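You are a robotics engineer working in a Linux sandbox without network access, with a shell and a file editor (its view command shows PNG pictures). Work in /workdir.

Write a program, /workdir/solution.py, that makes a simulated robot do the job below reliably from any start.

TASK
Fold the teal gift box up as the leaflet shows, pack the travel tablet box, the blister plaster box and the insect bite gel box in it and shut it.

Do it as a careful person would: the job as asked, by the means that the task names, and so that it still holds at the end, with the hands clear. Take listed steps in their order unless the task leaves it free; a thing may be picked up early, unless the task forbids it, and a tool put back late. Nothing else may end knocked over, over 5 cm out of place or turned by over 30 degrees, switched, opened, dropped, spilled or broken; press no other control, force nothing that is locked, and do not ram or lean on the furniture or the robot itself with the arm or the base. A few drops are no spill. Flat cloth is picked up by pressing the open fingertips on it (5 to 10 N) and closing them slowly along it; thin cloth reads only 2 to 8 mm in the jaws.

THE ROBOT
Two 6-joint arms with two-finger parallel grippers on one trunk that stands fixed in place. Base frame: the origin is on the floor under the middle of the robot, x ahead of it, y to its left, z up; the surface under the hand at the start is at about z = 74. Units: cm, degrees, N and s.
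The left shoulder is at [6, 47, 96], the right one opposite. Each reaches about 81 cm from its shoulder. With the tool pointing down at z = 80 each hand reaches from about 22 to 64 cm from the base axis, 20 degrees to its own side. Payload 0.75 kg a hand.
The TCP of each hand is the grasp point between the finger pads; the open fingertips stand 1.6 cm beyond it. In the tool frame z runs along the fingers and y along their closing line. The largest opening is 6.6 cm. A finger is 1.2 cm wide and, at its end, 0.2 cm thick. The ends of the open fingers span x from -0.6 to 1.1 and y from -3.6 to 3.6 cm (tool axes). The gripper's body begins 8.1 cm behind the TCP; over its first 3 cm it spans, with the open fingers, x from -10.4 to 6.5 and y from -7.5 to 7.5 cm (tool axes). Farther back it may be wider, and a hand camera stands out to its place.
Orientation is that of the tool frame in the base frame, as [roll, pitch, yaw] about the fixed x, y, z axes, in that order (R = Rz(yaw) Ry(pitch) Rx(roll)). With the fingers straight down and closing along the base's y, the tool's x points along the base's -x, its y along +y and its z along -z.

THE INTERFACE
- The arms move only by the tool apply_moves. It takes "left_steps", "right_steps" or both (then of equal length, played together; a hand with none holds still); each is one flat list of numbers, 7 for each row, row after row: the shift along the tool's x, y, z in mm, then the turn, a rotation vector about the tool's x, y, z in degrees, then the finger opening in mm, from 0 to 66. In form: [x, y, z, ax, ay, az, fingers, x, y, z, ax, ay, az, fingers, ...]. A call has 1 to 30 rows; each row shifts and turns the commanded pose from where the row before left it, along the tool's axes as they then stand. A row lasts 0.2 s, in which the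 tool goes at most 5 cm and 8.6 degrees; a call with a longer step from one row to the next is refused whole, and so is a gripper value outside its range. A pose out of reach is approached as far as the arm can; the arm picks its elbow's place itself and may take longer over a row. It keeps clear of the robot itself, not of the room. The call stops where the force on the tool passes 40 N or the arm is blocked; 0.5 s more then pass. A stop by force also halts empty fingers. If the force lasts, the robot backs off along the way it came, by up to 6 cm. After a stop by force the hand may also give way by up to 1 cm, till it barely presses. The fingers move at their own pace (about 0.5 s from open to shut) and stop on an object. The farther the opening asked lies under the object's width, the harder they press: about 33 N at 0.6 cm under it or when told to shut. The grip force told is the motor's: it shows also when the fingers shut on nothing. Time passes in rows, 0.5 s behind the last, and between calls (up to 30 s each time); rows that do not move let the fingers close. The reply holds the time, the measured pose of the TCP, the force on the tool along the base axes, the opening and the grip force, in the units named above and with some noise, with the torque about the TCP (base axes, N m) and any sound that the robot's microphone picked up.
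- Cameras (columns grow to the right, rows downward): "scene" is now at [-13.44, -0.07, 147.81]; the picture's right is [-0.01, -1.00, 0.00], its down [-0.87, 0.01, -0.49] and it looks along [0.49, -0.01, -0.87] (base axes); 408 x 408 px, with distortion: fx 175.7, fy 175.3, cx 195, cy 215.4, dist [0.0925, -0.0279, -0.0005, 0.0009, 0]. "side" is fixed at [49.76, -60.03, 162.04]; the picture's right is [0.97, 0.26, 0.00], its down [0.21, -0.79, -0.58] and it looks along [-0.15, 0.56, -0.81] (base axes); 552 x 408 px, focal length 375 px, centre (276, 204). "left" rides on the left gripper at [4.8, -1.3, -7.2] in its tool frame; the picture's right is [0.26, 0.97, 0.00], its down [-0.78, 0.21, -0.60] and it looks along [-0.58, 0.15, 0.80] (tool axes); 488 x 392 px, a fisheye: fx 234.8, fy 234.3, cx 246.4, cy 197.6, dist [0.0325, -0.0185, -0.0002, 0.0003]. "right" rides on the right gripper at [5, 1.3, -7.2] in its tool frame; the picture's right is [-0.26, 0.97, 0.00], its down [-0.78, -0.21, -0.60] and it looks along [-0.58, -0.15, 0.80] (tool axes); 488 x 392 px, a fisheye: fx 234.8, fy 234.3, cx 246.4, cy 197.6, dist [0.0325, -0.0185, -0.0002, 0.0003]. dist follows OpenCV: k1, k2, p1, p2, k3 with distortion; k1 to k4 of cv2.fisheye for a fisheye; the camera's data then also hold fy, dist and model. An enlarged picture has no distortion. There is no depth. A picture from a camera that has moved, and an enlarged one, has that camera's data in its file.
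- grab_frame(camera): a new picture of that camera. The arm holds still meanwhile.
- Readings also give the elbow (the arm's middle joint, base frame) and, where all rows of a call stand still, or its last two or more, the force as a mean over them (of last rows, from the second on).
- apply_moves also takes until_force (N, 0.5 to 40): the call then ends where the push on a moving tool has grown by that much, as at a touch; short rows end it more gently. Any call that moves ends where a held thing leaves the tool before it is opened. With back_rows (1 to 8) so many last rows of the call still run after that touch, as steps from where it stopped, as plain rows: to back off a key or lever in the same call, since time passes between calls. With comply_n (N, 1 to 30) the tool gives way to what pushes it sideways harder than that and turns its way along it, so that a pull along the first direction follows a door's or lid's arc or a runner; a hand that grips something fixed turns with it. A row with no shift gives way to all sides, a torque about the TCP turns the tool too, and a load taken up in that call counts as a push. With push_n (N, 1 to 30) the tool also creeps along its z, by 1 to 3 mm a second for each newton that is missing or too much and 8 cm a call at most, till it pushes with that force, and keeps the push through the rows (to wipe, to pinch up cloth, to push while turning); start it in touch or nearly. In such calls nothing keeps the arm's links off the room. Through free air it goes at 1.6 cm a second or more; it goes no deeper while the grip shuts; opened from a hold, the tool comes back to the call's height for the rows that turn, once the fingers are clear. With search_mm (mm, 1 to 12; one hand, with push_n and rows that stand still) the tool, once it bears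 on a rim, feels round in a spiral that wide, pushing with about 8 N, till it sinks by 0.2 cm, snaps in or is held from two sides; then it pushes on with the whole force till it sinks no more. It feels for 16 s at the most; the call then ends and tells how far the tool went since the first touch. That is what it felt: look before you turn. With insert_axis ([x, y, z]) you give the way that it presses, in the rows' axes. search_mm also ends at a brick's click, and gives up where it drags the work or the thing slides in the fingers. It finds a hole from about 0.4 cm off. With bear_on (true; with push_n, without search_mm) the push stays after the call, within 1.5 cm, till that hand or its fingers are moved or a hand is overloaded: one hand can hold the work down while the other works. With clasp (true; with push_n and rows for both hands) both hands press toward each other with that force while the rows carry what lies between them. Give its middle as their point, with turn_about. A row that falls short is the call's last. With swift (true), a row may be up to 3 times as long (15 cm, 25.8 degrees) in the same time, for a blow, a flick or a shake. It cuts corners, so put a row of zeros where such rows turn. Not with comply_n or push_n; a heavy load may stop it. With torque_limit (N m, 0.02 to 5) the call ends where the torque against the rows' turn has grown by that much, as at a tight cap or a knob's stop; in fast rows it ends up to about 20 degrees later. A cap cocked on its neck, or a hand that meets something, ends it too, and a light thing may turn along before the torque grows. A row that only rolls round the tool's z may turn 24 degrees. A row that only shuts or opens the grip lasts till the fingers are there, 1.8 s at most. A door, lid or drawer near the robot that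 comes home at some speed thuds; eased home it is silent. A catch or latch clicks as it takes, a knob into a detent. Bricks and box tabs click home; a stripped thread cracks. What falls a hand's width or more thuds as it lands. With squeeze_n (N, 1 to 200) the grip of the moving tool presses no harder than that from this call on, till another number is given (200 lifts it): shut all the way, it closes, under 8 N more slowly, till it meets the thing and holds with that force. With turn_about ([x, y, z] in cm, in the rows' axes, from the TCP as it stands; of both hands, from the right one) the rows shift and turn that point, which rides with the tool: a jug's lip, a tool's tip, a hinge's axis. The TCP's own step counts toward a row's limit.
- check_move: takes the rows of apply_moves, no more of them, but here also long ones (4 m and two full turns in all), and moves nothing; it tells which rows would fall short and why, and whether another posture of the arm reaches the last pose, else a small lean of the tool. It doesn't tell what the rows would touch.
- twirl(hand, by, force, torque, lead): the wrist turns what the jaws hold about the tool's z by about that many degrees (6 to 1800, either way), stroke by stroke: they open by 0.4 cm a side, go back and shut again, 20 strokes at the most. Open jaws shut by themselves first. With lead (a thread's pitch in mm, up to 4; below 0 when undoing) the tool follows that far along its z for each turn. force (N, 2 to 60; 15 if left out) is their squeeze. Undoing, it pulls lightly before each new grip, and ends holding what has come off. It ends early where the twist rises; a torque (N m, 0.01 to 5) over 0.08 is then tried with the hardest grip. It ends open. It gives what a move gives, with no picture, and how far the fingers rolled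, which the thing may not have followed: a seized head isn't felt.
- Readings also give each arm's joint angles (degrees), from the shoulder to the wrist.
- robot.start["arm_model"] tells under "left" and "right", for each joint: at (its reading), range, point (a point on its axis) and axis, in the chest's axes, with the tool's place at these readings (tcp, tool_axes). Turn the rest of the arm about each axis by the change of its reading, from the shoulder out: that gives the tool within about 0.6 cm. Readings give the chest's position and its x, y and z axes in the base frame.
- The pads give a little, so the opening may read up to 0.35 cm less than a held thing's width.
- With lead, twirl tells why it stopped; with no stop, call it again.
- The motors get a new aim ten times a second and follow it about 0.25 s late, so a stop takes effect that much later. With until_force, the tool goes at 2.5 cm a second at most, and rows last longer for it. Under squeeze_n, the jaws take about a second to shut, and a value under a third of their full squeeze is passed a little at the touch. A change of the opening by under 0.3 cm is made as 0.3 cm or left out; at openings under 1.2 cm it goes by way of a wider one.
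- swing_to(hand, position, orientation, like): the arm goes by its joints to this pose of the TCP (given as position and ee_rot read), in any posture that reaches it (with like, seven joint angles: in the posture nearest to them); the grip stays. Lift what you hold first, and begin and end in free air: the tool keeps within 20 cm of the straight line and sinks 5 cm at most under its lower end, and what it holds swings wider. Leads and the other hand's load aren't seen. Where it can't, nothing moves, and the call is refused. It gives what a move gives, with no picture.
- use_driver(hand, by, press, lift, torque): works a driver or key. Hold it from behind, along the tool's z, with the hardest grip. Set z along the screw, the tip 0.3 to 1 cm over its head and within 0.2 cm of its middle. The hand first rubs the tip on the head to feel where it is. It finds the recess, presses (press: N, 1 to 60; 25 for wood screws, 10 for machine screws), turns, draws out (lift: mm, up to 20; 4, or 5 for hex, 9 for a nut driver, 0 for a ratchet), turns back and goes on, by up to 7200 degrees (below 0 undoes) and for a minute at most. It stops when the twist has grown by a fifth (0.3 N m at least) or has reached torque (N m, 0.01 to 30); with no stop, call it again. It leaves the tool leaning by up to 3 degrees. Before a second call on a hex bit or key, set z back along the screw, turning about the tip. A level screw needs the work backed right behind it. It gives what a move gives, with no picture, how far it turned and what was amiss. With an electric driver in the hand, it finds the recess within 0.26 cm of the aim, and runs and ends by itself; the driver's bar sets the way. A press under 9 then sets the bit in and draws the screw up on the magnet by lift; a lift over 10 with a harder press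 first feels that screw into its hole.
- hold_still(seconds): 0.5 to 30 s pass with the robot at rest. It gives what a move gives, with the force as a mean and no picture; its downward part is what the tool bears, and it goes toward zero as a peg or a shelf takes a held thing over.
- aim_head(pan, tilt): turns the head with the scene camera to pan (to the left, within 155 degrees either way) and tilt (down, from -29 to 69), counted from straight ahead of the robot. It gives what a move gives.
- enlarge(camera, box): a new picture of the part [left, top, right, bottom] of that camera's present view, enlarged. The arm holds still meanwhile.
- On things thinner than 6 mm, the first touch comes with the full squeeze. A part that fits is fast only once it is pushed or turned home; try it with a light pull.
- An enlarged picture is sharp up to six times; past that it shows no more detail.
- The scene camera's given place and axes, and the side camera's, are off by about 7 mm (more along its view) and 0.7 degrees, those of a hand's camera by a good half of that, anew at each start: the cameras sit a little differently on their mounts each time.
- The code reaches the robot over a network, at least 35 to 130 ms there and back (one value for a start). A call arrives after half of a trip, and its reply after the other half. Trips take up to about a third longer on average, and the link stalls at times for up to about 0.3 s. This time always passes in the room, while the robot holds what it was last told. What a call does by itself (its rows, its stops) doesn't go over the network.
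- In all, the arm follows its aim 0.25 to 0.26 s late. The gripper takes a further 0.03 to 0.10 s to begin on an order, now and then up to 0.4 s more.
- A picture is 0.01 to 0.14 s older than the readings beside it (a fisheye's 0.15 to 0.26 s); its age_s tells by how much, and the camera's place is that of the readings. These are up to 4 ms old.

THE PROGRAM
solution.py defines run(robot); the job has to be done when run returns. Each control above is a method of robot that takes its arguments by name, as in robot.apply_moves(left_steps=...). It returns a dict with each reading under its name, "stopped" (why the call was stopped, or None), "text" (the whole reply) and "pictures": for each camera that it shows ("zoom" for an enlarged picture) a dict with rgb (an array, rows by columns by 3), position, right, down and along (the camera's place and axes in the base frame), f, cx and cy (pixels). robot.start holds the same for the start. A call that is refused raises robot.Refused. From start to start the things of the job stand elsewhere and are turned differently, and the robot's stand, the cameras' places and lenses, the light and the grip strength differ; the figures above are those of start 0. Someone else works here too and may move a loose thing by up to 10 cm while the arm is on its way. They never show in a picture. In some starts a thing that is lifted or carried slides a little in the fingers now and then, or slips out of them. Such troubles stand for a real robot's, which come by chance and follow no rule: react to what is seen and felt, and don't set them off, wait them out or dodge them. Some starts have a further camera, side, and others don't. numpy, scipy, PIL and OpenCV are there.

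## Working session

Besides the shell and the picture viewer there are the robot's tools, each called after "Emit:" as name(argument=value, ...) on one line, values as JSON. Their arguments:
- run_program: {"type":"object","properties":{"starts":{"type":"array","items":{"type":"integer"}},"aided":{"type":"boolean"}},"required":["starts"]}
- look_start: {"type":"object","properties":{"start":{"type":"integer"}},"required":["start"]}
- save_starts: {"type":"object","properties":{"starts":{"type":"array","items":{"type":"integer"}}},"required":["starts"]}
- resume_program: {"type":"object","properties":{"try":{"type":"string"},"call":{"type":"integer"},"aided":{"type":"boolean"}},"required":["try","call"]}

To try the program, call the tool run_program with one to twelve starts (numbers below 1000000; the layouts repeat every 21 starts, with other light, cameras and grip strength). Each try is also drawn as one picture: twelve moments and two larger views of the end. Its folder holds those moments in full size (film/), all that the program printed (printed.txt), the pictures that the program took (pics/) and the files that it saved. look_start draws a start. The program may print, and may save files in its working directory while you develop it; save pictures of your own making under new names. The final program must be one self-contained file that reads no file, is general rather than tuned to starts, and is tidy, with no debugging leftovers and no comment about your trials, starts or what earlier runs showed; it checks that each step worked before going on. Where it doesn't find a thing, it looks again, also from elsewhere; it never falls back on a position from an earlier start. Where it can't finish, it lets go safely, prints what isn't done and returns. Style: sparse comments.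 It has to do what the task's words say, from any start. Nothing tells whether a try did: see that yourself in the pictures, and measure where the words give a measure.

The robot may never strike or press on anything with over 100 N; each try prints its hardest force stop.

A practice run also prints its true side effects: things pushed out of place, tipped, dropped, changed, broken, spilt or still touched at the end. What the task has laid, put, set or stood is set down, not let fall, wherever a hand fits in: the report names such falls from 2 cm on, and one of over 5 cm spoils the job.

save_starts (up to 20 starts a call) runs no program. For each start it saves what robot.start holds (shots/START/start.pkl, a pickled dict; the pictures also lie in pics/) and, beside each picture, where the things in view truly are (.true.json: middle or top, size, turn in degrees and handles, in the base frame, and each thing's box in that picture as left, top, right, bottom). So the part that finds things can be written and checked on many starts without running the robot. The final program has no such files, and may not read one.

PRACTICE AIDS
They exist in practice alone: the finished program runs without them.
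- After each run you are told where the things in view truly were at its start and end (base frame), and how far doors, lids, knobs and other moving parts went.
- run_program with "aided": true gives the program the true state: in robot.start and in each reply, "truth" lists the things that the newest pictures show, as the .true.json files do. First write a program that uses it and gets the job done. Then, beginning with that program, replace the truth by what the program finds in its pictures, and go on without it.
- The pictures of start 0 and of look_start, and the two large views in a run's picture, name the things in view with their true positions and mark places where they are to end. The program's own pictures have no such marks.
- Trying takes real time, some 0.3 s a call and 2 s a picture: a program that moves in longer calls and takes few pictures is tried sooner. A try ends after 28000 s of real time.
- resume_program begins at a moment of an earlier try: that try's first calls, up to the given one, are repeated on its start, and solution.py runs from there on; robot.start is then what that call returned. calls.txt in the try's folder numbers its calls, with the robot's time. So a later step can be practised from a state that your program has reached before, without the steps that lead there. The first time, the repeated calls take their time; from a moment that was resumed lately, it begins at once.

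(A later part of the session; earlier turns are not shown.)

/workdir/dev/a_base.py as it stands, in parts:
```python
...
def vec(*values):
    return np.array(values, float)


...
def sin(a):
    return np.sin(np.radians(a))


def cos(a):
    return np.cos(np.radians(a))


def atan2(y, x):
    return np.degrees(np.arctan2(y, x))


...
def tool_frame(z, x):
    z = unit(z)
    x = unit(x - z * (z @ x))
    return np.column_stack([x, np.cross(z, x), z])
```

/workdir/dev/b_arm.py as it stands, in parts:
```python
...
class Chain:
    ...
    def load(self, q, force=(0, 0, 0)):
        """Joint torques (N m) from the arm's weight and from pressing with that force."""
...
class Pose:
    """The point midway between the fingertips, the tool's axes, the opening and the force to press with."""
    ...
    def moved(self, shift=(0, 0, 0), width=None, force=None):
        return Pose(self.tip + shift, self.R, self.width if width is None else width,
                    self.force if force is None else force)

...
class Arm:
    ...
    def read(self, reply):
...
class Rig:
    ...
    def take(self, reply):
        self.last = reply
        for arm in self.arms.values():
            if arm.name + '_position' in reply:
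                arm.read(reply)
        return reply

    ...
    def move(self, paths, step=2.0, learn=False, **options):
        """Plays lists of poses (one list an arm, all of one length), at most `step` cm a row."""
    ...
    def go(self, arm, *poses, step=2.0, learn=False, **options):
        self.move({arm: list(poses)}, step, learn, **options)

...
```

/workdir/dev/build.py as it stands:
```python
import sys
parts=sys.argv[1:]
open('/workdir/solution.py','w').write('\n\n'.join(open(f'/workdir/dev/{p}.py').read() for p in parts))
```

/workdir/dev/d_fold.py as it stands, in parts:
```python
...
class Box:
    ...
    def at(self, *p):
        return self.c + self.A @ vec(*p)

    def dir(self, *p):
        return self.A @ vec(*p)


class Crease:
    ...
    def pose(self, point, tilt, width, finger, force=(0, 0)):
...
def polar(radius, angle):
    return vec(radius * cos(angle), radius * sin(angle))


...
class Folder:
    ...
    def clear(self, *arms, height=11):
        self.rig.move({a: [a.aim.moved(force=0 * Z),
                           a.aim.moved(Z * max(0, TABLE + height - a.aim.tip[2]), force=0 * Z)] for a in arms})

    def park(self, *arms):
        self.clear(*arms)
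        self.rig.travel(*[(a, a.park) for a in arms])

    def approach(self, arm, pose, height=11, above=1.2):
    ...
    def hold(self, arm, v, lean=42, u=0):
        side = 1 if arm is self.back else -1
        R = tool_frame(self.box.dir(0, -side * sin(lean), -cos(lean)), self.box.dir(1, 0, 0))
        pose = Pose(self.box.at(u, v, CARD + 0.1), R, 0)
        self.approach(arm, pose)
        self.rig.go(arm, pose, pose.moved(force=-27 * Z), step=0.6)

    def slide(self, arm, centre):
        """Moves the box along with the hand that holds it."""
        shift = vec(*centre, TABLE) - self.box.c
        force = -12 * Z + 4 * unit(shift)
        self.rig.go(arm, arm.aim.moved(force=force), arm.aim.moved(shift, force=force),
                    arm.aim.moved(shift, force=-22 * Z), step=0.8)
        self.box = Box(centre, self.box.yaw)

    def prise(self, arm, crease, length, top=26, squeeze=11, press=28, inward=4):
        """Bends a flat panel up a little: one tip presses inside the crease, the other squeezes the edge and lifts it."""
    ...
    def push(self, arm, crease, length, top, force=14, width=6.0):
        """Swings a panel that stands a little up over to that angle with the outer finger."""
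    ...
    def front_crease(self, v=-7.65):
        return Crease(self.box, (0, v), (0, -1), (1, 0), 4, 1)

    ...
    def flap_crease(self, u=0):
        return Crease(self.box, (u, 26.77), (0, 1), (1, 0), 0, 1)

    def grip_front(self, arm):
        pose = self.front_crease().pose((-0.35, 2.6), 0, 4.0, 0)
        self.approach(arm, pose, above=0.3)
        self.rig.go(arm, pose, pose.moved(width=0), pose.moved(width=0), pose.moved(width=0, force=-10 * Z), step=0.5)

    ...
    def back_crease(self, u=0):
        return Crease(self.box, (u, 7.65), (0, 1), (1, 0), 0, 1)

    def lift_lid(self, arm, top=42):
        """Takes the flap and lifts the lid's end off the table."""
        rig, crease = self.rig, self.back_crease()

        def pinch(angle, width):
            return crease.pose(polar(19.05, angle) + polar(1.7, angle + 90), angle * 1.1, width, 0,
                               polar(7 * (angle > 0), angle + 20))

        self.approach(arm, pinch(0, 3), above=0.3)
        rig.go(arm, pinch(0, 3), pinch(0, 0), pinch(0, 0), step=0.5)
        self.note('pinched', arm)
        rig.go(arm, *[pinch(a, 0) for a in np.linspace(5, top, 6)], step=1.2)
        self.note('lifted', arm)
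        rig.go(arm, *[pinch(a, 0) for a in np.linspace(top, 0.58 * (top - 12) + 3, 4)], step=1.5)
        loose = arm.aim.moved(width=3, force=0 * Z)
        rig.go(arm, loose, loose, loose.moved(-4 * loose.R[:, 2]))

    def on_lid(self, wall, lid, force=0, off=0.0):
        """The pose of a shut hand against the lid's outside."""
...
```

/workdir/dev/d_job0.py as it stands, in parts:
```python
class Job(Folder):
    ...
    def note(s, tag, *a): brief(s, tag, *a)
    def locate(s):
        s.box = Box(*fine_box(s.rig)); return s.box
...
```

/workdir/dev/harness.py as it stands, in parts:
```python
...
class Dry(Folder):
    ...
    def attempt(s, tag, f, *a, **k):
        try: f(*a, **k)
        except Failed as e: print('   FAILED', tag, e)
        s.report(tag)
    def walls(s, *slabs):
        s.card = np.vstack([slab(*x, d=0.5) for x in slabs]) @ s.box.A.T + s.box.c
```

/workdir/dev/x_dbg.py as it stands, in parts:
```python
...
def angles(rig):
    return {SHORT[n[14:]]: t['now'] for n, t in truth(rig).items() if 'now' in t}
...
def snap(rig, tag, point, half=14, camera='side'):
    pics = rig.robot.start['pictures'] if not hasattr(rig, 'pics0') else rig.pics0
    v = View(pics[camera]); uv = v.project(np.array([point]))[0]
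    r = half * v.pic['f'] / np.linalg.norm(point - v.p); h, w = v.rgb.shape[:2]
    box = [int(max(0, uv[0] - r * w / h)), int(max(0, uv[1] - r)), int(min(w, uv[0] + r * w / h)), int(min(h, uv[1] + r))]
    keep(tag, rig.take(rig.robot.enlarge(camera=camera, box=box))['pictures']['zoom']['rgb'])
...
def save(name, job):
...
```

Emit:
resume_program(try="043_start7", call=276, aided=true)

```text
start 7: the program ran to its end; ended at 725 s after 71 calls; force stops 0; side effects: travel box roll is still touched; travel box lid is still touched; picture: runs/044_start7/film.png
truly, at the start (base frame, cm): teal gift box middle [47.1, -2.2, 74.1], turned 172.0 degrees; travel tablet box middle [47.0, 28.6, 74.9], turned 33.0 degrees; teal gift box inside top [47.1, -2.4, 74.3], turned 172.0 degrees; blister plaster box middle [63.7, 27.2, 74.8], turned 64.0 degrees; insect bite gel box middle [69.9, -42.5, 75.0], turned 100.0 degrees; teal gift box right lid wing middle [34.4, -20.5, 74.1], turned to 0.0 degrees (shut 90.0, open 0.0); teal gift box lid middle [44.4, -21.6, 74.1], turned to -0.0 degrees (shut 90.0, open 0.0); teal gift box right back ear middle [34.8, -10.6, 74.1], turned to 0.0 degrees (shut 90.0, open 0.0); teal gift box back wall middle [45.7, -12.2, 74.1], turned to -0.0 degrees (shut 90.0, open 0.0); teal gift box lid flap middle [43.1, -30.6, 74.1], turned to 0.0 degrees (shut 90.0, open 0.0); teal gift box left lid wing middle [54.2, -23.4, 74.1], turned to 0.0 degrees (shut 90.0, open 0.0); teal gift box right side middle [36.2, -0.6, 74.1], turned to -0.0 degrees (shut 90.0, open 0.0); teal gift box left back ear middle [56.7, -13.7, 74.1], turned to 0.0 degrees (shut 90.0, open 0.0); teal gift box right front ear middle [37.7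, 9.5, 74.1], turned to -0.0 degrees (shut 90.0, open 0.0); teal gift box left side middle [58.1, -3.8, 74.1], turned to 0.0 degrees (shut 90.0, open 0.0); teal gift box wall top middle [49.0, 10.5, 74.1], turned to -0.0 degrees (shut 90.0, open 0.0)
truly, at the end (base frame, cm): teal gift box middle [43.5, 1.7, 74.2], turned 177.0 degrees; travel tablet box middle [47.0, 28.6, 74.9], turned 33.0 degrees; teal gift box inside top [43.5, 1.5, 74.3], turned 177.0 degrees; blister plaster box middle [63.7, 27.2, 74.8], turned 64.0 degrees; insect bite gel box middle [69.9, -42.5, 75.0], turned 100.0 degrees; teal gift box wall top middle [43.8, 9.0, 79.0], turned to 82.2 degrees (shut 90.0, open 0.0); teal gift box lid middle [43.4, 0.4, 82.3], turned to 61.7 degrees (shut 90.0, open 0.0); teal gift box front wall middle [43.8, 9.4, 76.6], turned to 89.5 degrees (shut 90.0, open 0.0); teal gift box lid flap middle [43.7, 7.6, 83.9], turned to 90.0 degrees (shut 90.0, open 0.0); teal gift box left lid wing middle [51.5, 1.2, 80.8], turned to 93.1 degrees (shut 90.0, open 0.0); teal gift box right lid wing middle [35.3, 1.9, 80.8], turned to 92.7 degrees (shut 90.0, open 0.0); teal gift box back wall middle [43.1, -5.9, 76.6], turned to 90.6 degrees (shut 90.0, open 0.0); teal gift box left side middle [52.2, 1.3, 76.6], turned to 88.8 degrees (shut 90.0, open 0.0); teal gift box right side middle [34.8, 2.1, 76.6], turned to 88.8 degrees (shut 90.0, open 0.0); teal gift box left back ear middle [49.1, -5.8, 76.6], turned to 91.7 degrees (shut 90.0, open 0.0); teal gift box right back ear middle [37.1, -5.2, 76.6], turned to 92.5 degrees (shut 90.0, open 0.0)
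truly, parts that move: teal gift box right lid wing turns from 90 (shut) to 0 (open) degrees: 0 at the start, 0 to 92.7 on the way, 92.7 at the end; teal gift box lid turns from 90 (shut) to 0 (open) degrees: -0 at the start, -1.3 to 61.7 on the way, 61.7 at the end; teal gift box right back ear turns from 90 (shut) to 0 (open) degrees: 0 at the start, 0 to 172 on the way, 92.5 at the end; teal gift box back wall turns from 90 (shut) to 0 (open) degrees: -0 at the start, -0.3 to 90.6 on the way, 90.6 at the end; teal gift box lid flap turns from 90 (shut) to 0 (open) degrees: 0 at the start, 0 to 92.8 on the way, 90 at the end; teal gift box left lid wing turns from 90 (shut) to 0 (open) degrees: 0 at the start, 0 to 93.1 on the way, 93.1 at the end; teal gift box right side turns from 90 (shut) to 0 (open) degrees: -0 at the start, -0 to 90 on the way, 88.8 at the end; teal gift box left back ear turns from 90 (shut) to 0 (open) degrees: 0 at the start, 0 to 172 on the way, 91.7 at the end
ear      IW=98 lbe=172 box[-0.2 -0.0 0.8] F=[-21 -16   5] e=[ 0.42  0.02 -0.3 ]
rest     lbe=92 box[-0.2 -0.0 0.8]
ear      RS=89 rbe=172 box[-0.0 0.0 -0.3] F=[15 12 -7] e=[-0.84  0.42  0.02]
rest     rbe=92 box[-0.0 0.0 -0.4]
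CHECKPOINT slid call 307
pinched  FL=90 IW=97 WT=82 box[0.0 -0.0 -0.0] F=[-4 -2  7] e=[ 0.08 -0.03  0.  ]
lifted   BW=34 FL=92 LID=10 box[0.0 -0.0 -0.2] F=[-19 -20  -4] e=[ 0.15  0.01 -0.19]
rest     BW=8 FL=90 LID=-1 box[0.0 -0.0 -0.2]
up8       box[0.0 0.0 0.0] F=[-9 -4  6] e=[ 0.19 -0.   -0.13]
up35     BW=28 LID=8 box[-0.0 -0.0 0.4] F=[-2 -3 -9] e=[ 0.2  -0.05  0.01]
up50     BW=38 LID=13 box[-0.0 -0.0 0.4] F=[ -2  -1 -10] e=[-0.03  0.02 -0.07]
up65     BW=54 box[-0.0 -0.0 0.4] F=[-12  -8  -1] e=[ 0.07 -0.05 -0.01]
up80     BW=70 LID=11 box[-0.0 -0.0 0.4] F=[-11  -9   0] e=[ 0.06  0.01 -0.02]
up92     BW=83 LID=11 box[-0.0 -0.0 0.4] F=[-13 -11   0] e=[-0.11 -0.    0.14]
rest     BW=34 LID=0 box[-0.0 -0.0 0.4] F=[3 2 6] e=[ 0.03 -0.15 -0.03]
free      box[-0.0 -0.1 0.3]
CHECKPOINT back call 329
anchor    box[-0.0 -0.0 0.1] F=[-7  4 21] e=[ 0.01 -0.13  0.03]
up50     BW=47 LID=2 box[-0.0 0.0 0.0] F=[-1 -1 -8] e=[ 0.07 -0.02  0.18]
up65     BW=61 LID=4 box[-0.0 0.0 0.0] F=[-8 -6  1] e=[ 0.2  -0.13 -0.02]
up80     BW=75 LID=6 box[-0.0 0.0 0.0] F=[-12  -9  -1] e=[-0.02 -0.05  0.07]
up91     BW=85 LID=7 box[-0.0 0.0 0.0] F=[-11 -11   1] e=[0.01 0.04 0.07]
lid12    BW=91 LID=12 box[-0.0 0.0 0.0] F=[-12 -12   1] e=[-0.09  0.04  0.01]
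lid24    LID=24 box[-0.0 0.0 0.0] F=[-12 -13   2] e=[-0.03 -0.13  0.04]
lid36    LID=36 box[-0.0 0.0 0.0] F=[-13 -13   2] e=[-0.02 -0.12 -0.02]
lid46    LID=46 box[-0.0 0.0 0.0] F=[-13 -14   3] e=[-0.04 -0.06 -0.01]
lid54    LID=54 box[-0.0 0.0 0.0] F=[-11 -13   4] e=[ 0.01 -0.03  0.  ]
lid62    LID=62 box[-0.0 0.0 0.0] F=[ -9 -11   4] e=[-0.01  0.05 -0.02]
CHECKPOINT lid call 347
{'WT': 82.2, 'LID': 61.7, 'FW': 89.5, 'IW': 96.9, 'FL': 90.0, 'lw': 93.1, 'rw': 92.7, 'BW': 90.6, 'LS': 88.8, 'RS': 88.8, 'lbe': 91.7}
```

```bash
cd /workdir && cat > dev/e2.py <<'EOF'
def run(robot):
    job = load('044_start7/lid', robot); rig = job.rig; F, B = job.front, job.back
    job.locate(); cr = job.front_crease()
    horn = cr.pose((-1.35, 4.85), -38, 0, -1)
    rig.go(F, F.aim.moved(force=0 * Z), F.aim.moved(0.4 * Z, force=0 * Z), horn.moved(0.6 * Z), horn, horn.moved(force=-18 * Z), step=0.4); job.note('horn', F, cr)
    for a in (68, 73, 77, 80):
        rig.go(B, job.on_lid(91, a, 8), step=0.5); job.note(f'lid{a:.0f}', B)
    snap(rig, 'horn', job.box.at(0, -2, 5), 12)
    loose = F.aim.moved(force=0 * Z)
    rig.go(F, loose.moved(0.2 * Z), loose.moved(-4 * loose.R[:, 2]), step=0.5); job.note('out', F)
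    for a in (85, 90, 91):
        rig.go(B, job.on_lid(91, a, 8 + 8 * (a > 90)), step=0.5); job.note(f'lid{a:.0f}', B)
    snap(rig, 'shut', job.box.at(0, -2, 5), 12)
    for a in (88, 84, 78, 60):
        rig.go(B, job.on_lid(91, a, 0, 0.3), step=0.5); job.note(f'free{a:.0f}', B)
    snap(rig, 'free', job.box.at(0, -2, 5), 12)
    rig.take(rig.robot.hold_still(seconds=10)); job.note('later'); print(angles(rig))
EOF
python3 dev/build.py a_base b_arm c_see x_dbg d_fold d_job0 e2
```

```text
(no output)
```

Emit:
resume_program(try="044_start7", call=347, aided=true)

```text
start 7: the program ran to its end; ended at 755 s after 17 calls; force stops 0; side effects: travel box lid is still touched; picture: runs/045_start7/film.png
truly, at the start (base frame, cm): teal gift box middle [47.1, -2.2, 74.1], turned 172.0 degrees; travel tablet box middle [47.0, 28.6, 74.9], turned 33.0 degrees; teal gift box inside top [47.1, -2.4, 74.3], turned 172.0 degrees; blister plaster box middle [63.7, 27.2, 74.8], turned 64.0 degrees; insect bite gel box middle [69.9, -42.5, 75.0], turned 100.0 degrees; teal gift box right lid wing middle [34.4, -20.5, 74.1], turned to 0.0 degrees (shut 90.0, open 0.0); teal gift box lid middle [44.4, -21.6, 74.1], turned to -0.0 degrees (shut 90.0, open 0.0); teal gift box right back ear middle [34.8, -10.6, 74.1], turned to 0.0 degrees (shut 90.0, open 0.0); teal gift box back wall middle [45.7, -12.2, 74.1], turned to -0.0 degrees (shut 90.0, open 0.0); teal gift box lid flap middle [43.1, -30.6, 74.1], turned to 0.0 degrees (shut 90.0, open 0.0); teal gift box left lid wing middle [54.2, -23.4, 74.1], turned to 0.0 degrees (shut 90.0, open 0.0); teal gift box right side middle [36.2, -0.6, 74.1], turned to -0.0 degrees (shut 90.0, open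 0.0); teal gift box left back ear middle [56.7, -13.7, 74.1], turned to 0.0 degrees (shut 90.0, open 0.0); teal gift box right front ear middle [37.7, 9.5, 74.1], turned to -0.0 degrees (shut 90.0, open 0.0); teal gift box left side middle [58.1, -3.8, 74.1], turned to 0.0 degrees (shut 90.0, open 0.0); teal gift box wall top middle [49.0, 10.5, 74.1], turned to -0.0 degrees (shut 90.0, open 0.0)
truly, at the end (base frame, cm): teal gift box middle [43.7, 2.1, 74.2], turned 178.0 degrees; travel tablet box middle [47.0, 28.6, 74.9], turned 33.0 degrees; teal gift box inside top [43.7, 1.9, 74.3], turned 178.0 degrees; blister plaster box middle [63.7, 27.2, 74.8], turned 64.0 degrees; insect bite gel box middle [69.9, -42.5, 75.0], turned 100.0 degrees; teal gift box lid middle [43.6, 0.0, 82.6], turned to 65.6 degrees (shut 90.0, open 0.0); teal gift box lid flap middle [43.9, 7.0, 84.6], turned to 92.0 degrees (shut 90.0, open 0.0); teal gift box wall top middle [43.9, 9.4, 78.9], turned to 90.6 degrees (shut 90.0, open 0.0); teal gift box front wall middle [44.0, 9.7, 76.6], turned to 89.4 degrees (shut 90.0, open 0.0); teal gift box inner wall middle [43.9, 9.0, 76.6], turned to 88.5 degrees (shut 90.0, open 0.0); teal gift box left lid wing middle [51.7, 0.9, 81.2], turned to 93.0 degrees (shut 90.0, open 0.0); teal gift box right lid wing middle [35.5, 1.5, 81.2], turned to 92.6 degrees (shut 90.0, open 0.0); teal gift box back wall middle [43.4, -5.9, 76.6], turned to 83.2 degrees (shut 90.0, open 0.0); teal gift box left side middle [52.3, 1.7, 76.6], turned to 89.5 degrees (shut 90.0, open 0.0); teal gift box right side middle [35.0, 2.4, 76.6], turned to 89.6 degrees (shut 90.0, open 0.0); teal gift box left back ear middle [49.4, -5.5, 76.6], turned to 89.1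 degrees (shut 90.0, open 0.0)
truly, parts that move: teal gift box right lid wing turns from 90 (shut) to 0 (open) degrees: 0 at the start, 0 to 92.7 on the way, 92.6 at the end; teal gift box lid turns from 90 (shut) to 0 (open) degrees: -0 at the start, -1.3 to 92.1 on the way, 65.6 at the end; teal gift box right back ear turns from 90 (shut) to 0 (open) degrees: 0 at the start, 0 to 172 on the way, 92.5 at the end; teal gift box back wall turns from 90 (shut) to 0 (open) degrees: -0 at the start, -0.3 to 90.6 on the way, 83.2 at the end; teal gift box lid flap turns from 90 (shut) to 0 (open) degrees: 0 at the start, 0 to 109.6 on the way, 92 at the end; teal gift box left lid wing turns from 90 (shut) to 0 (open) degrees: 0 at the start, 0 to 93.1 on the way, 93 at the end; teal gift box right side turns from 90 (shut) to 0 (open) degrees: -0 at the start, -0 to 90 on the way, 89.6 at the end; teal gift box left back ear turns from 90 (shut) to 0 (open) degrees: 0 at the start, 0 to 172 on the way, 89.1 at the end
horn     IW=95 WT=84 box[0.0 -0.0 0.0] (-1.33,4.93)(-1.22,4.85) w=0.0 g=24 F=[-3  4 16]
lid68    FL=94 IW=92 LID=65 WT=88 box[0.0 -0.0 0.0] F=[-12 -17  11] e=[0.08 0.26 0.3 ]
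lid73    FL=105 IW=88 LID=74 WT=91 box[-0.1 -0.2 0.3] F=[-10 -12   4] e=[ 0.13  0.22 -0.38]
lid77    FL=106 LID=79 box[-0.1 -0.2 0.3] F=[-10 -12   5] e=[ 0.18  0.24 -0.4 ]
lid80    FL=110 LID=82 box[-0.1 -0.2 0.3] F=[-12 -14   5] e=[ 0.13  0.23 -0.48]
out      FL=96 box[-0.1 -0.2 0.3] F=[11 -8 -6] e=[-0.19  0.21  0.03]
lid85    FL=93 LID=88 box[-0.1 -0.2 0.3] F=[-9 -9  6] e=[ 0.15  0.29 -0.55]
lid90    LID=92 box[-0.2 -0.3 0.5] F=[-5 -7  6] e=[ 0.09  0.21 -0.3 ]
lid91     box[-0.2 -0.3 0.7] F=[-4 -6 14] e=[ 0.1   0.18 -0.23]
free88   BW=89 FL=92 LID=87 lbe=91 box[-0.2 -0.3 0.5] F=[ 7  7 -6] e=[-0.06 -0.08  0.25]
free84   BW=87 LID=85 box[-0.2 -0.3 0.7] F=[12 13 -6] e=[ 0.05 -0.12  0.19]
free78   BW=86 LID=80 lbe=89 box[-0.2 -0.3 0.7] F=[14 15 -7] e=[ 0.13 -0.15  0.13]
free60   BW=83 LID=66 box[-0.2 -0.4 0.3] F=[14 15 -5] e=[-0.05 -0.24  0.17]
later     box[-0.2 -0.4 0.3]
{'LID': 65.6, 'FL': 92.0, 'WT': 90.6, 'FW': 89.4, 'IW': 88.5, 'lw': 93.0, 'rw': 92.6, 'BW': 83.2, 'LS': 89.5, 'RS': 89.6, 'lbe': 89.1}
```

```bash
cd /workdir && python3 - <<'EOF'
s=open('dev/d_fold.py').read()
i=s.index('    def lift_lid')
s=s[:i]+'''    def on_flap(self, wall, force=0, flap=52):
        """The pose of a shut hand under the flap's edge, or against its face."""
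        corner = polar(19.12, wall) + [0, 0.15]
        if wall + flap < 78:
            point = corner + polar(4.0, wall + flap) - polar(1.9, 78)
        else:
            point = corner + polar(2.0, wall + flap) + polar(0.15, wall + flap - 90)
        return self.back_crease().pose(point, -38, 0, -1, polar(force, wall + flap + 90))

    def on_lid(self, wall, force=0, off=0.0):
        """The pose of a shut hand against the lid's end."""
        point = polar(19.12, wall) + [off, 0.15] + polar(0.15, wall - 45) - polar(1.8, min(wall, 90) if wall > 78 else 78)
        return self.back_crease().pose(np.maximum(point, [-99, 0.3]), -38, 0, -1, polar(force, 168))

    def over_back(self, lid, force=0, backing=0):
        """One fingertip on the lid, the other behind the back wall."""
        inner = vec(0, 4.95) + polar(4.6, 90 + lid) + polar(0.15, lid)
        if lid < 45:
            span = polar(np.interp(lid, [0, 45], [3, 5.6]), -38)
        else:
            span = vec(np.interp(lid, [45, 58], [1.1, 0.15]), np.interp(lid, [45, 58], [4.8, 4.1])) - inner
        return self.back_crease().pose(inner, atan2(span[1], span[0]), np.linalg.norm(span) - 0.14, -1,
                                       polar(force, 180 + min(lid + 15, 90)) - [backing, 0])

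    def anchor(self, arm):
        pose = self.front_crease().pose((-0.25, 5.1), -44, 0, 1)
        self.approach(arm, pose)
        self.rig.go(arm, pose, pose.moved(force=-24 * Z), step=0.6)

    def at_flap(self, lid, flap, force=0, off=0.0):
        """One fingertip on the flap of the half shut lid, the other ahead of the front wall."""
        slope = 90 - lid
        point = vec(-15.3, 4.95) + polar(14.32, slope) + polar(2.3, slope - flap) + polar(0.15 + off, slope - flap + 90)
        return self.front_crease().pose(point, -55, 2.0, -1, polar(force, slope - flap - 110))
'''
open('dev/d_fold.py','w').write(s)
EOF
cat > dev/e2.py <<'EOF'
def fix_ears(job):
    rig = job.rig; F, B = job.front, job.back
    job.clear(F); job.locate(); job.grip_front(F)
    for side in (-1, 1):
        box = job.box; end = 1; top = 182; wall = 88
        R = tool_frame(box.dir(0, -end * sin(22), -cos(22)), box.dir(0, -end, 0))
        def arc(angle, lift=0.0):
            height = np.interp(angle, [60, 135], [1.5, 3.3])
            gap = np.interp(angle, [-40, 0, 45, 90, 135, 170], [0.5, 0.15, 0.45, 0.6, 0.85, 0.85])
            width = 3.0
            along, inward = polar(4.0, angle) + polar(gap, angle - 90)
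            u = 8.65 + (height + (angle > 100)) * cos(wall) - inward - width / 2 - 0.07
            return Pose(box.at(side * u, end * (7.3 + along), height + 0.2 + lift), R, width)
        job.approach(B, arc(55), above=0.3)
        rig.go(B, *[arc(a) for a in np.linspace(55, top, 10)], step=0.8)
        rig.go(B, *[arc(a, (top - a) / 40) for a in np.linspace(top, 95, 4)], step=1.2); job.clear(B); job.note('rest')
    job.park(B); rig.go(F, F.aim.moved(width=3.5, force=0 * Z)); job.clear(F); job.locate()
def run(robot):
    job = load('041_start7/wings', robot); rig = job.rig; F, B = job.front, job.back
    print('held', job.prise(B, job.flap_crease(), 3.9, top=38, squeeze=13, inward=8)); job.note('rest'); job.locate()
    job.push(B, job.flap_crease(), 3.9, 98, 18, 3); job.park(B); job.note('rest'); job.clear(F); job.locate()
    job.hold(F, 1, 28); job.slide(F, (43, 1)); fix_ears(job); job.hold(F, 1, 28); job.locate()
    save('slid', job)
    job.approach(B, job.on_flap(-3).moved(job.box.dir(0, 1, 1)), above=0.3)
    for a in (0, 12, 25, 45, 70, 92):
        rig.go(B, job.on_flap(a, 3), step=1.0); job.note(f'up{a:.0f}', B)
    rig.go(B, *[job.on_flap(a).moved(job.box.dir(0, 0.5, 0)) for a in (80, 65, 50, 35, 25)]); job.note('rest', B)
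    job.clear(F); job.locate()
    snap(rig, 'rest', job.box.at(0, 8, 5), 22)
    job.anchor(F); job.note('anchor', F)
    rig.go(B, job.on_lid(28, 0, 2), *[job.on_lid(a, 3) for a in (35, 50, 65, 80, 90)], step=1.2); job.note('up', B)
    rig.go(B, job.over_back(0, 5), step=1.2); job.note('slid', B)
    for a in (20, 40, 50, 60):
        rig.go(B, job.over_back(a, 6), step=0.7); job.note(f'lid{a:.0f}', B, job.back_crease())
    snap(rig, 'lid', job.box.at(0, 2, 5), 18)
    save('lid', job); print(angles(rig))
EOF
python3 dev/build.py a_base b_arm c_see x_dbg d_fold d_job0 e2
cat > dev/h6.py <<'EOF'
exec(open('/workdir/dev/harness.py').read())
j = Dry((43, 1), 180); F, B = j.front, j.back
j.walls(((-8.8, -8.5), (-7.3, 7.3), (0, 4.9)), ((8.8, 8.5), (-7.3, 7.3), (0, 4.9)), ((3.0, 8.7), (8.7, 7.2), (0, 4.7)), ((-3.0, -8.7), (8.7, 7.2), (0, 4.7)), ((-8.7, 8.7), (-7.8, -6.8), (0, 5.2)))
j.attempt('hold', j.hold, F, 1, 28)
j.attempt('app', j.approach, B, j.on_flap(0))
j.attempt('up', j.rig.go, B, *[j.on_flap(a) for a in (0,19,35,50,65,80,92, 60, 30)])
j.attempt('anchor', j.anchor, F)
j.attempt('lid', j.rig.go, B, *[j.on_lid(a) for a in (35,50,65,80,90)], *[j.over_back(a) for a in (0,20,40,50,60)])
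j.attempt('flap', j.rig.go, F, j.at_flap(60,50,0,1), j.at_flap(62,80), j.at_flap(74,100), j.at_flap(79,100))
j.attempt('lid', j.rig.go, B, *[j.over_back(a) for a in (70,80,90)])
EOF
python3 dev/h6.py
```

```text
hold           10s | l q2<52 q4[0,31] q5[41,68] q6[24,32] | hands 99.0 low 5.4 body-card 1.3 finger-card 2.2
app             6s | r q2<32 q4[0,59] q5[45,68] q6[-38,25] | hands 99.0 low 5.6 body-card 22.7 finger-card 20.2
up              7s | r q2<34 q4[37,60] q5[45,54] q6[-40,21] | hands 6.7 low 4.4 body-card 20.8 finger-card 15.3
anchor          8s | l q2<52 q4[25,73] q5[35,52] q6[-25,32] | hands 99.0 low 5.4 body-card 1.3 finger-card 0.0
lid             5s | r q2<40 q4[41,55] q5[38,50] q6[-20,14] | hands 11.1 low 8.6 body-card 7.3 finger-card 2.0
flap            3s | l q2<40 q4[77,93] q5[37,43] q6[-46,-28] | hands 10.1 low 3.9 body-card 6.8 finger-card 0.0
lid             2s | r q2<47 q4[10,47] q5[39,58] q6[4,41] | hands 9.1 low 9.1 body-card 7.4 finger-card 2.0
```

Emit:
resume_program(try="041_start7", call=250, aided=true)

```text
start 7: the program ran to its end; ended at 704 s after 86 calls; force stops 0; side effects: travel box roll is still touched; picture: runs/046_start7/film.png
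truly, at the start (base frame, cm): teal gift box middle [47.1, -2.2, 74.1], turned 172.0 degrees; travel tablet box middle [47.0, 28.6, 74.9], turned 33.0 degrees; teal gift box inside top [47.1, -2.4, 74.3], turned 172.0 degrees; blister plaster box middle [63.7, 27.2, 74.8], turned 64.0 degrees; insect bite gel box middle [69.9, -42.5, 75.0], turned 100.0 degrees; teal gift box right lid wing middle [34.4, -20.5, 74.1], turned to 0.0 degrees (shut 90.0, open 0.0); teal gift box lid middle [44.4, -21.6, 74.1], turned to -0.0 degrees (shut 90.0, open 0.0); teal gift box right back ear middle [34.8, -10.6, 74.1], turned to 0.0 degrees (shut 90.0, open 0.0); teal gift box back wall middle [45.7, -12.2, 74.1], turned to -0.0 degrees (shut 90.0, open 0.0); teal gift box lid flap middle [43.1, -30.6, 74.1], turned to 0.0 degrees (shut 90.0, open 0.0); teal gift box left lid wing middle [54.2, -23.4, 74.1], turned to 0.0 degrees (shut 90.0, open 0.0); teal gift box right side middle [36.2, -0.6, 74.1], turned to -0.0 degrees (shut 90.0, open 0.0); teal gift box left back ear middle [56.7, -13.7, 74.1], turned to 0.0 degrees (shut 90.0, open 0.0); teal gift box right front ear middle [37.7, 9.5, 74.1], turned to -0.0 degrees (shut 90.0, open 0.0); teal gift box left side middle [58.1, -3.8, 74.1], turned to 0.0 degrees (shut 90.0, open 0.0); teal gift box wall top middle [49.0, 10.5, 74.1], turned to -0.0 degrees (shut 90.0, open 0.0)
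truly, at the end (base frame, cm): teal gift box middle [43.5, 1.5, 74.2], turned 177.0 degrees; travel tablet box middle [47.0, 28.6, 74.9], turned 33.0 degrees; teal gift box inside top [43.5, 1.3, 74.3], turned 177.0 degrees; blister plaster box middle [63.7, 27.2, 74.8], turned 64.0 degrees; insect bite gel box middle [69.9, -42.5, 75.0], turned 100.0 degrees; teal gift box wall top middle [43.8, 8.9, 79.0], turned to 82.0 degrees (shut 90.0, open 0.0); teal gift box front wall middle [43.8, 9.2, 76.6], turned to 89.5 degrees (shut 90.0, open 0.0); teal gift box inner wall middle [43.8, 8.5, 76.7], turned to 97.1 degrees (shut 90.0, open 0.0); teal gift box back wall middle [43.0, -8.5, 74.3], turned to 2.4 degrees (shut 90.0, open 0.0); teal gift box left back ear middle [49.2, -6.0, 76.6], turned to 91.2 degrees (shut 90.0, open 0.0); teal gift box right front ear middle [38.0, 9.1, 76.6], turned to 89.6 degrees (shut 90.0, open 0.0); teal gift box right back ear middle [37.2, -5.4, 76.6], turned to 91.9 degrees (shut 90.0, open 0.0); teal gift box left side middle [52.2, 1.1, 76.6], turned to 88.8 degrees (shut 90.0, open 0.0); teal gift box right side middle [34.8, 1.9, 76.6], turned to 88.8 degrees (shut 90.0, open 0.0); teal gift box lid middle [42.6, -18.1, 74.6], turned to -0.4 degrees (shut 90.0, open 0.0); teal gift box left lid wing middle [50.7, -18.7, 76.4], turned to 93.1 degrees (shut 90.0, open 0.0)
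truly, parts that move: teal gift box right lid wing turns from 90 (shut) to 0 (open) degrees: 0 at the start, 0 to 172 on the way, 92.7 at the end; teal gift box lid turns from 90 (shut) to 0 (open) degrees: -0 at the start, -0.4 to 12.1 on the way, -0.4 at the end; teal gift box right back ear turns from 90 (shut) to 0 (open) degrees: 0 at the start, 0 to 172 on the way, 91.9 at the end; teal gift box back wall turns from 90 (shut) to 0 (open) degrees: -0 at the start, -0.1 to 13.4 on the way, 2.4 at the end; teal gift box lid flap turns from 90 (shut) to 0 (open) degrees: 0 at the start, 0 to 97.8 on the way, 48.6 at the end; teal gift box left lid wing turns from 90 (shut) to 0 (open) degrees: 0 at the start, 0 to 172 on the way, 93.1 at the end; teal gift box right side turns from 90 (shut) to 0 (open) degrees: -0 at the start, -0 to 90 on the way, 88.8 at the end; teal gift box left back ear turns from 90 (shut) to 0 (open) degrees: 0 at the start, 0 to 172 on the way, 91.2 at the end
touch     box[0.0 0.0 0.0] (-1.94,0.31)(3.96,-0.05) w=5.77 g=0 F=[-10 -10   4]
press     box[0.0 0.0 0.0] (-1.99,0.23)(3.91,-0.07) w=5.77 g=0 F=[ -9 -11  22]
prised   FL=41 box[0.0 0.0 0.0] (-1.69,0.22)(3.15,2.18) w=5.08 g=11 F=[-12 -20  23]
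held True
rest     FL=16 box[-0.0 -0.0 -0.1]
pushed   FL=98 box[-0.0 -0.0 -0.0] (-3.42,3.16)(-0.24,2.72) w=3.07 g=1 F=[-11 -14   3]
rest     FL=49 box[-0.0 -0.0 -0.0]
rest     IW=98 lbe=91 box[-0.2 -0.0 1.3]
rest     RS=89 rbe=92 box[-0.0 0.0 -0.0]
CHECKPOINT slid call 309
up0      FL=51 IW=97 box[0.0 -0.0 -0.0] F=[-10  -6   6] e=[ 0.05  0.1  -0.1 ]
up12     BW=6 FL=57 LID=6 box[0.0 -0.0 0.0] F=[ 5  0 -8] e=[-0.31 -0.13  0.08]
up25     BW=13 FL=61 LID=12 box[0.0 -0.0 0.0] F=[ 2 -1 -8] e=[-0.08  0.07  0.03]
up45     BW=2 FL=49 LID=-0 box[0.0 -0.0 -0.1] F=[-1 -1 -9] e=[ 0.1  -0.06  0.  ]
up70      box[0.0 -0.0 -0.1] F=[-11  -8   0] e=[ 0.07 -0.02 -0.3 ]
up92      box[0.0 -0.0 -0.1] F=[-14 -11  -2] e=[-0.06  0.12 -0.43]
rest      box[0.0 -0.0 -0.1] F=[2 1 6] e=[ 0.13  0.09 -0.07]
anchor    box[0.0 0.0 0.0] F=[ 0 -1 22] e=[-0.06 -0.05  0.04]
up        box[0.0 -0.0 -0.0] F=[-11  -9   0] e=[ 0.08 -0.1   0.1 ]
slid      box[0.0 -0.0 -0.0] F=[3 3 5] e=[ 0.21 -0.23 -0.13]
lid20     box[0.0 -0.0 -0.0] (-1.43,9.04)(1.70,6.59) w=3.83 g=0 F=[-11  -9   3]
lid40     box[0.0 -0.0 -0.0] (-2.65,8.10)(1.46,4.94) w=5.05 g=0 F=[-11 -10   4]
lid50     box[0.0 -0.0 -0.0] (-3.41,7.50)(0.83,4.02) w=5.34 g=0 F=[-8 -8  4]
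lid60     box[0.0 -0.0 -0.0] (-3.68,6.80)(0.37,3.55) w=5.05 g=0 F=[-11 -10   4]
CHECKPOINT lid call 336
{'WT': 82.0, 'FW': 89.5, 'IW': 97.1, 'BW': 2.4, 'lbe': 91.2, 'rfe': 89.6, 'rbe': 91.9, 'LS': 88.8, 'RS': 88.8, 'LID': -0.4, 'lw': 93.1}
```

```bash
cd /workdir && python3 - <<'EOF'
s=open('dev/d_fold.py').read()
i=s.index('    def on_flap'); j=s.index('    def on_lid')
s=s[:i]+'''    def lift_lid(self, arm, top=62, flap=50):
        """Takes the flap and lifts the lid's end off the table."""
        rig, crease = self.rig, self.back_crease()

        def pinch(angle, width):
            return crease.pose(polar(19.12, angle) + polar(2.3, angle + flap) + [0, 0.15], angle * 1.1 + flap - 90, width, 0,
                               polar(7 * (angle > 0), angle + 20))

        start = pinch(0, 2)
        self.approach(arm, start.moved(-3 * start.R[:, 2]), above=0.3)
        rig.go(arm, start, pinch(0, 0), pinch(0, 0), step=0.5)
        self.note('pinched', arm)
        rig.go(arm, *[pinch(a, 0) for a in np.linspace(5, top, 6)], step=1.2)
        self.note('lifted', arm)
        rig.go(arm, *[pinch(a, 0) for a in np.linspace(top, 0.53 * (top - 19) + 3, 4)], step=1.5)
        loose = arm.aim.moved(width=3, force=0 * Z)
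        rig.go(arm, loose, loose, loose.moved(-4 * loose.R[:, 2]))

'''+s[j:]
open('dev/d_fold.py','w').write(s)
EOF
cat > dev/e2.py <<'EOF'
def run(robot):
    job = load('046_start7/slid', robot); rig = job.rig; F, B = job.front, job.back
    job.lift_lid(B); job.note('rest'); job.clear(F); job.locate()
    job.anchor(F); job.note('anchor', F)
    rig.go(B, job.on_lid(20, 0, 4).moved(5 * Z), job.on_lid(20, 0, 3), *[job.on_lid(a, 3) for a in (22, 35, 50, 65, 80, 90)], step=1.2); job.note('up', B)
    rig.go(B, job.over_back(0, 5), step=1.2); job.note('slid', B)
    for a in (20, 40, 50, 60):
        rig.go(B, job.over_back(a, 6), step=0.7); job.note(f'lid{a:.0f}', B, job.back_crease())
    snap(rig, 'lid', job.box.at(0, 2, 5), 18)
    save('lid', job)
    cr = job.front_crease()
    rig.go(F, F.aim.moved(force=0 * Z), F.aim.moved(job.box.dir(0, -3, 1), force=0 * Z), job.at_flap(60, 45, 0, 0).moved(job.box.dir(0, -3, 0)), job.at_flap(60, 45, 0, 1.5)); job.note('free', F)
    for lid, flap, f in ((60, 55, 2), (63, 72, 4), (68, 88, 7), (73, 97, 8), (75, 101, 9), (79, 101, 9)):
        rig.move({F: [job.at_flap(lid, flap, f)], B: [job.over_back(lid, 6, f)]}, 0.5); job.note(f'f{lid} {flap}', F, cr)
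    snap(rig, 'in', job.box.at(0, -2, 5), 12)
    rig.move({F: [F.aim.moved(job.box.dir(0, -2.5, 1.5), force=0 * Z)], B: [job.over_back(80, 9)]}, 0.5); job.note('out', B)
    for a in (85, 91):
        rig.go(B, job.over_back(a, 12), step=0.4); job.note(f'lid{a:.0f}', B, job.back_crease())
    rig.go(B, B.aim.moved(force=0 * Z), B.aim.moved(job.box.dir(0, 1, 1), force=0 * Z), step=0.4); job.note('let')
    job.clear(B); job.note('free')
    snap(rig, 'free', job.box.at(0, -2, 5), 12)
    rig.take(rig.robot.hold_still(seconds=10)); job.note('later'); print(angles(rig))
EOF
python3 dev/build.py a_base b_arm c_see x_dbg d_fold d_job0 e2
```

```text
(no output)
```

Emit:
resume_program(try="046_start7", call=309, aided=true)

```text
start 7: the program ran to its end; ended at 737 s after 40 calls; force stops 0; side effects: none; picture: runs/047_start7/film.png
truly, at the start (base frame, cm): teal gift box middle [47.1, -2.2, 74.1], turned 172.0 degrees; travel tablet box middle [47.0, 28.6, 74.9], turned 33.0 degrees; teal gift box inside top [47.1, -2.4, 74.3], turned 172.0 degrees; blister plaster box middle [63.7, 27.2, 74.8], turned 64.0 degrees; insect bite gel box middle [69.9, -42.5, 75.0], turned 100.0 degrees; teal gift box right lid wing middle [34.4, -20.5, 74.1], turned to 0.0 degrees (shut 90.0, open 0.0); teal gift box lid middle [44.4, -21.6, 74.1], turned to -0.0 degrees (shut 90.0, open 0.0); teal gift box right back ear middle [34.8, -10.6, 74.1], turned to 0.0 degrees (shut 90.0, open 0.0); teal gift box back wall middle [45.7, -12.2, 74.1], turned to -0.0 degrees (shut 90.0, open 0.0); teal gift box lid flap middle [43.1, -30.6, 74.1], turned to 0.0 degrees (shut 90.0, open 0.0); teal gift box left lid wing middle [54.2, -23.4, 74.1], turned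 to 0.0 degrees (shut 90.0, open 0.0); teal gift box right side middle [36.2, -0.6, 74.1], turned to -0.0 degrees (shut 90.0, open 0.0); teal gift box left back ear middle [56.7, -13.7, 74.1], turned to 0.0 degrees (shut 90.0, open 0.0); teal gift box right front ear middle [37.7, 9.5, 74.1], turned to -0.0 degrees (shut 90.0, open 0.0); teal gift box left side middle [58.1, -3.8, 74.1], turned to 0.0 degrees (shut 90.0, open 0.0); teal gift box wall top middle [49.0, 10.5, 74.1], turned to -0.0 degrees (shut 90.0, open 0.0)
truly, at the end (base frame, cm): teal gift box middle [43.5, 1.7, 74.1], turned 178.0 degrees; travel tablet box middle [47.0, 28.6, 74.9], turned 33.0 degrees; teal gift box inside top [43.4, 1.6, 74.3], turned 178.0 degrees; blister plaster box middle [63.7, 27.2, 74.8], turned 64.0 degrees; insect bite gel box middle [69.9, -42.5, 75.0], turned 100.0 degrees; teal gift box wall top middle [43.7, 9.1, 79.0], turned to 82.1 degrees (shut 90.0, open 0.0); teal gift box front wall middle [43.7, 9.4, 76.6], turned to 89.5 degrees (shut 90.0, open 0.0); teal gift box inner wall middle [43.6, 8.7, 76.7], turned to 96.9 degrees (shut 90.0, open 0.0); teal gift box lid flap middle [43.6, 8.2, 76.5], turned to 85.2 degrees (shut 90.0, open 0.0); teal gift box right front ear middle [37.9, 9.2, 76.6], turned to 89.6 degrees (shut 90.0, open 0.0); teal gift box back wall middle [43.2, -6.0, 76.6], turned to 87.5 degrees (shut 90.0, open 0.0); teal gift box lid middle [43.4, 1.0, 78.7], turned to 94.5 degrees (shut 90.0, open 0.0); teal gift box left back ear middle [49.2, -5.8, 76.6], turned to 89.7 degrees (shut 90.0, open 0.0); teal gift box right back ear middle [37.3, -5.4, 76.6], turned to 89.7 degrees (shut 90.0, open 0.0); teal gift box left lid wing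 middle [51.6, 1.0, 76.8], turned to 92.0 degrees (shut 90.0, open 0.0); teal gift box right lid wing middle [35.3, 1.5, 76.8], turned to 91.6 degrees (shut 90.0, open 0.0)
truly, parts that move: teal gift box right lid wing turns from 90 (shut) to 0 (open) degrees: 0 at the start, 0 to 92.7 on the way, 91.6 at the end; teal gift box lid turns from 90 (shut) to 0 (open) degrees: -0 at the start, -0 to 94.5 on the way, 94.5 at the end; teal gift box right back ear turns from 90 (shut) to 0 (open) degrees: 0 at the start, 0 to 172 on the way, 89.7 at the end; teal gift box back wall turns from 90 (shut) to 0 (open) degrees: -0 at the start, -0.1 to 90.6 on the way, 87.5 at the end; teal gift box lid flap turns from 90 (shut) to 0 (open) degrees: 0 at the start, 0 to 99.3 on the way, 85.2 at the end; teal gift box left lid wing turns from 90 (shut) to 0 (open) degrees: 0 at the start, 0 to 93.1 on the way, 92 at the end; teal gift box right side turns from 90 (shut) to 0 (open) degrees: -0 at the start, -0 to 90 on the way, 88.8 at the end; teal gift box left back ear turns from 90 (shut) to 0 (open) degrees: 0 at the start, 0 to 172 on the way, 89.7 at the end
pinched  IW=97 box[0.0 -0.0 0.0] F=[-13  -6  14] e=[0.09 0.27 0.16]
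lifted   BW=52 FL=54 LID=10 box[0.0 -0.0 0.4] F=[-20 -22 -10] e=[ 0.08  0.06 -0.15]
rest     BW=19 FL=49 LID=-0 box[0.0 -0.0 0.4]
anchor    box[-0.0 0.0 0.0] F=[-7  5 22] e=[-0.01 -0.14  0.  ]
up       BW=82 LID=10 box[-0.0 0.0 -0.0] F=[-13 -11  -2] e=[-0.07 -0.01  0.06]
slid     BW=89 LID=6 box[-0.0 0.0 -0.1] F=[4 2 5] e=[-0.   -0.27  0.22]
lid20    BW=91 LID=17 box[-0.0 -0.0 -0.1] (-1.28,9.16)(2.06,6.57) w=4.09 g=0 F=[-11 -14   4]
lid40    LID=35 box[-0.0 -0.0 -0.1] (-2.54,8.56)(1.53,5.39) w=5.02 g=0 F=[-10 -11   6]
lid50    LID=47 box[-0.0 -0.0 -0.1] (-3.25,7.96)(0.93,4.46) w=5.31 g=0 F=[-7 -9  7]
lid60    LID=57 box[-0.0 -0.0 -0.1] (-3.69,7.26)(0.35,4.00) w=5.05 g=0 F=[-11 -11   7]
CHECKPOINT lid call 334
free     LID=58 box[-0.0 0.0 0.0] F=[-1  2 -6] e=[-0.1  -0.05 -0.  ]
f60 55   FL=59 box[-0.0 -0.0 -0.2] (-0.66,11.27)(0.57,9.52) w=2.0 g=0 F=[-8  6  6]
f63 72   FL=63 LID=63 box[0.0 0.1 0.1] (-0.56,10.00)(0.67,8.25) w=2.0 g=0 F=[-8  6  5]
f68 88   FL=81 LID=68 box[-0.0 0.1 -0.1] (-0.80,8.31)(0.41,6.59) w=1.97 g=0 F=[-10  10   6]
f73 97   BW=89 FL=85 LID=74 box[-0.1 0.1 0.2] (-0.86,7.31)(0.34,5.57) w=1.97 g=0 F=[-11  11   8]
f75 101  BW=89 box[-0.1 0.2 0.3] (-0.81,6.96)(0.39,5.23) w=1.97 g=0 F=[-8 13  7]
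f79 101  BW=90 FL=99 box[-0.1 0.2 0.5] (-0.99,5.61)(0.21,3.87) w=1.97 g=0 F=[-9  8  6]
out      BW=86 FL=92 LID=82 lbe=89 rbe=89 box[0.1 -0.3 0.5] F=[-12 -11   7] e=[0.09 0.03 0.01]
lid85    BW=87 FL=89 LID=90 lw=92 rw=92 box[0.1 -0.1 0.5] (-4.26,5.17)(0.48,3.76) w=4.81 g=1 F=[-11 -12   6]
lid91    FL=86 LID=94 LS=89 box[0.1 -0.1 0.5] (-4.30,4.84)(0.56,3.88) w=4.81 g=1 F=[-12 -13   6]
let       box[0.0 -0.2 0.3]
free      box[0.0 -0.2 0.3]
later     box[0.0 -0.2 0.3]
{'WT': 82.1, 'FW': 89.5, 'IW': 96.9, 'FL': 85.2, 'BW': 87.5, 'LID': 94.5, 'lbe': 89.7, 'rbe': 89.7, 'lw': 92.0, 'rw': 91.6, 'LS': 89.6}
```

```bash
cd /workdir && cp -r dev dev_bak_047
```

```text
(no output)
```

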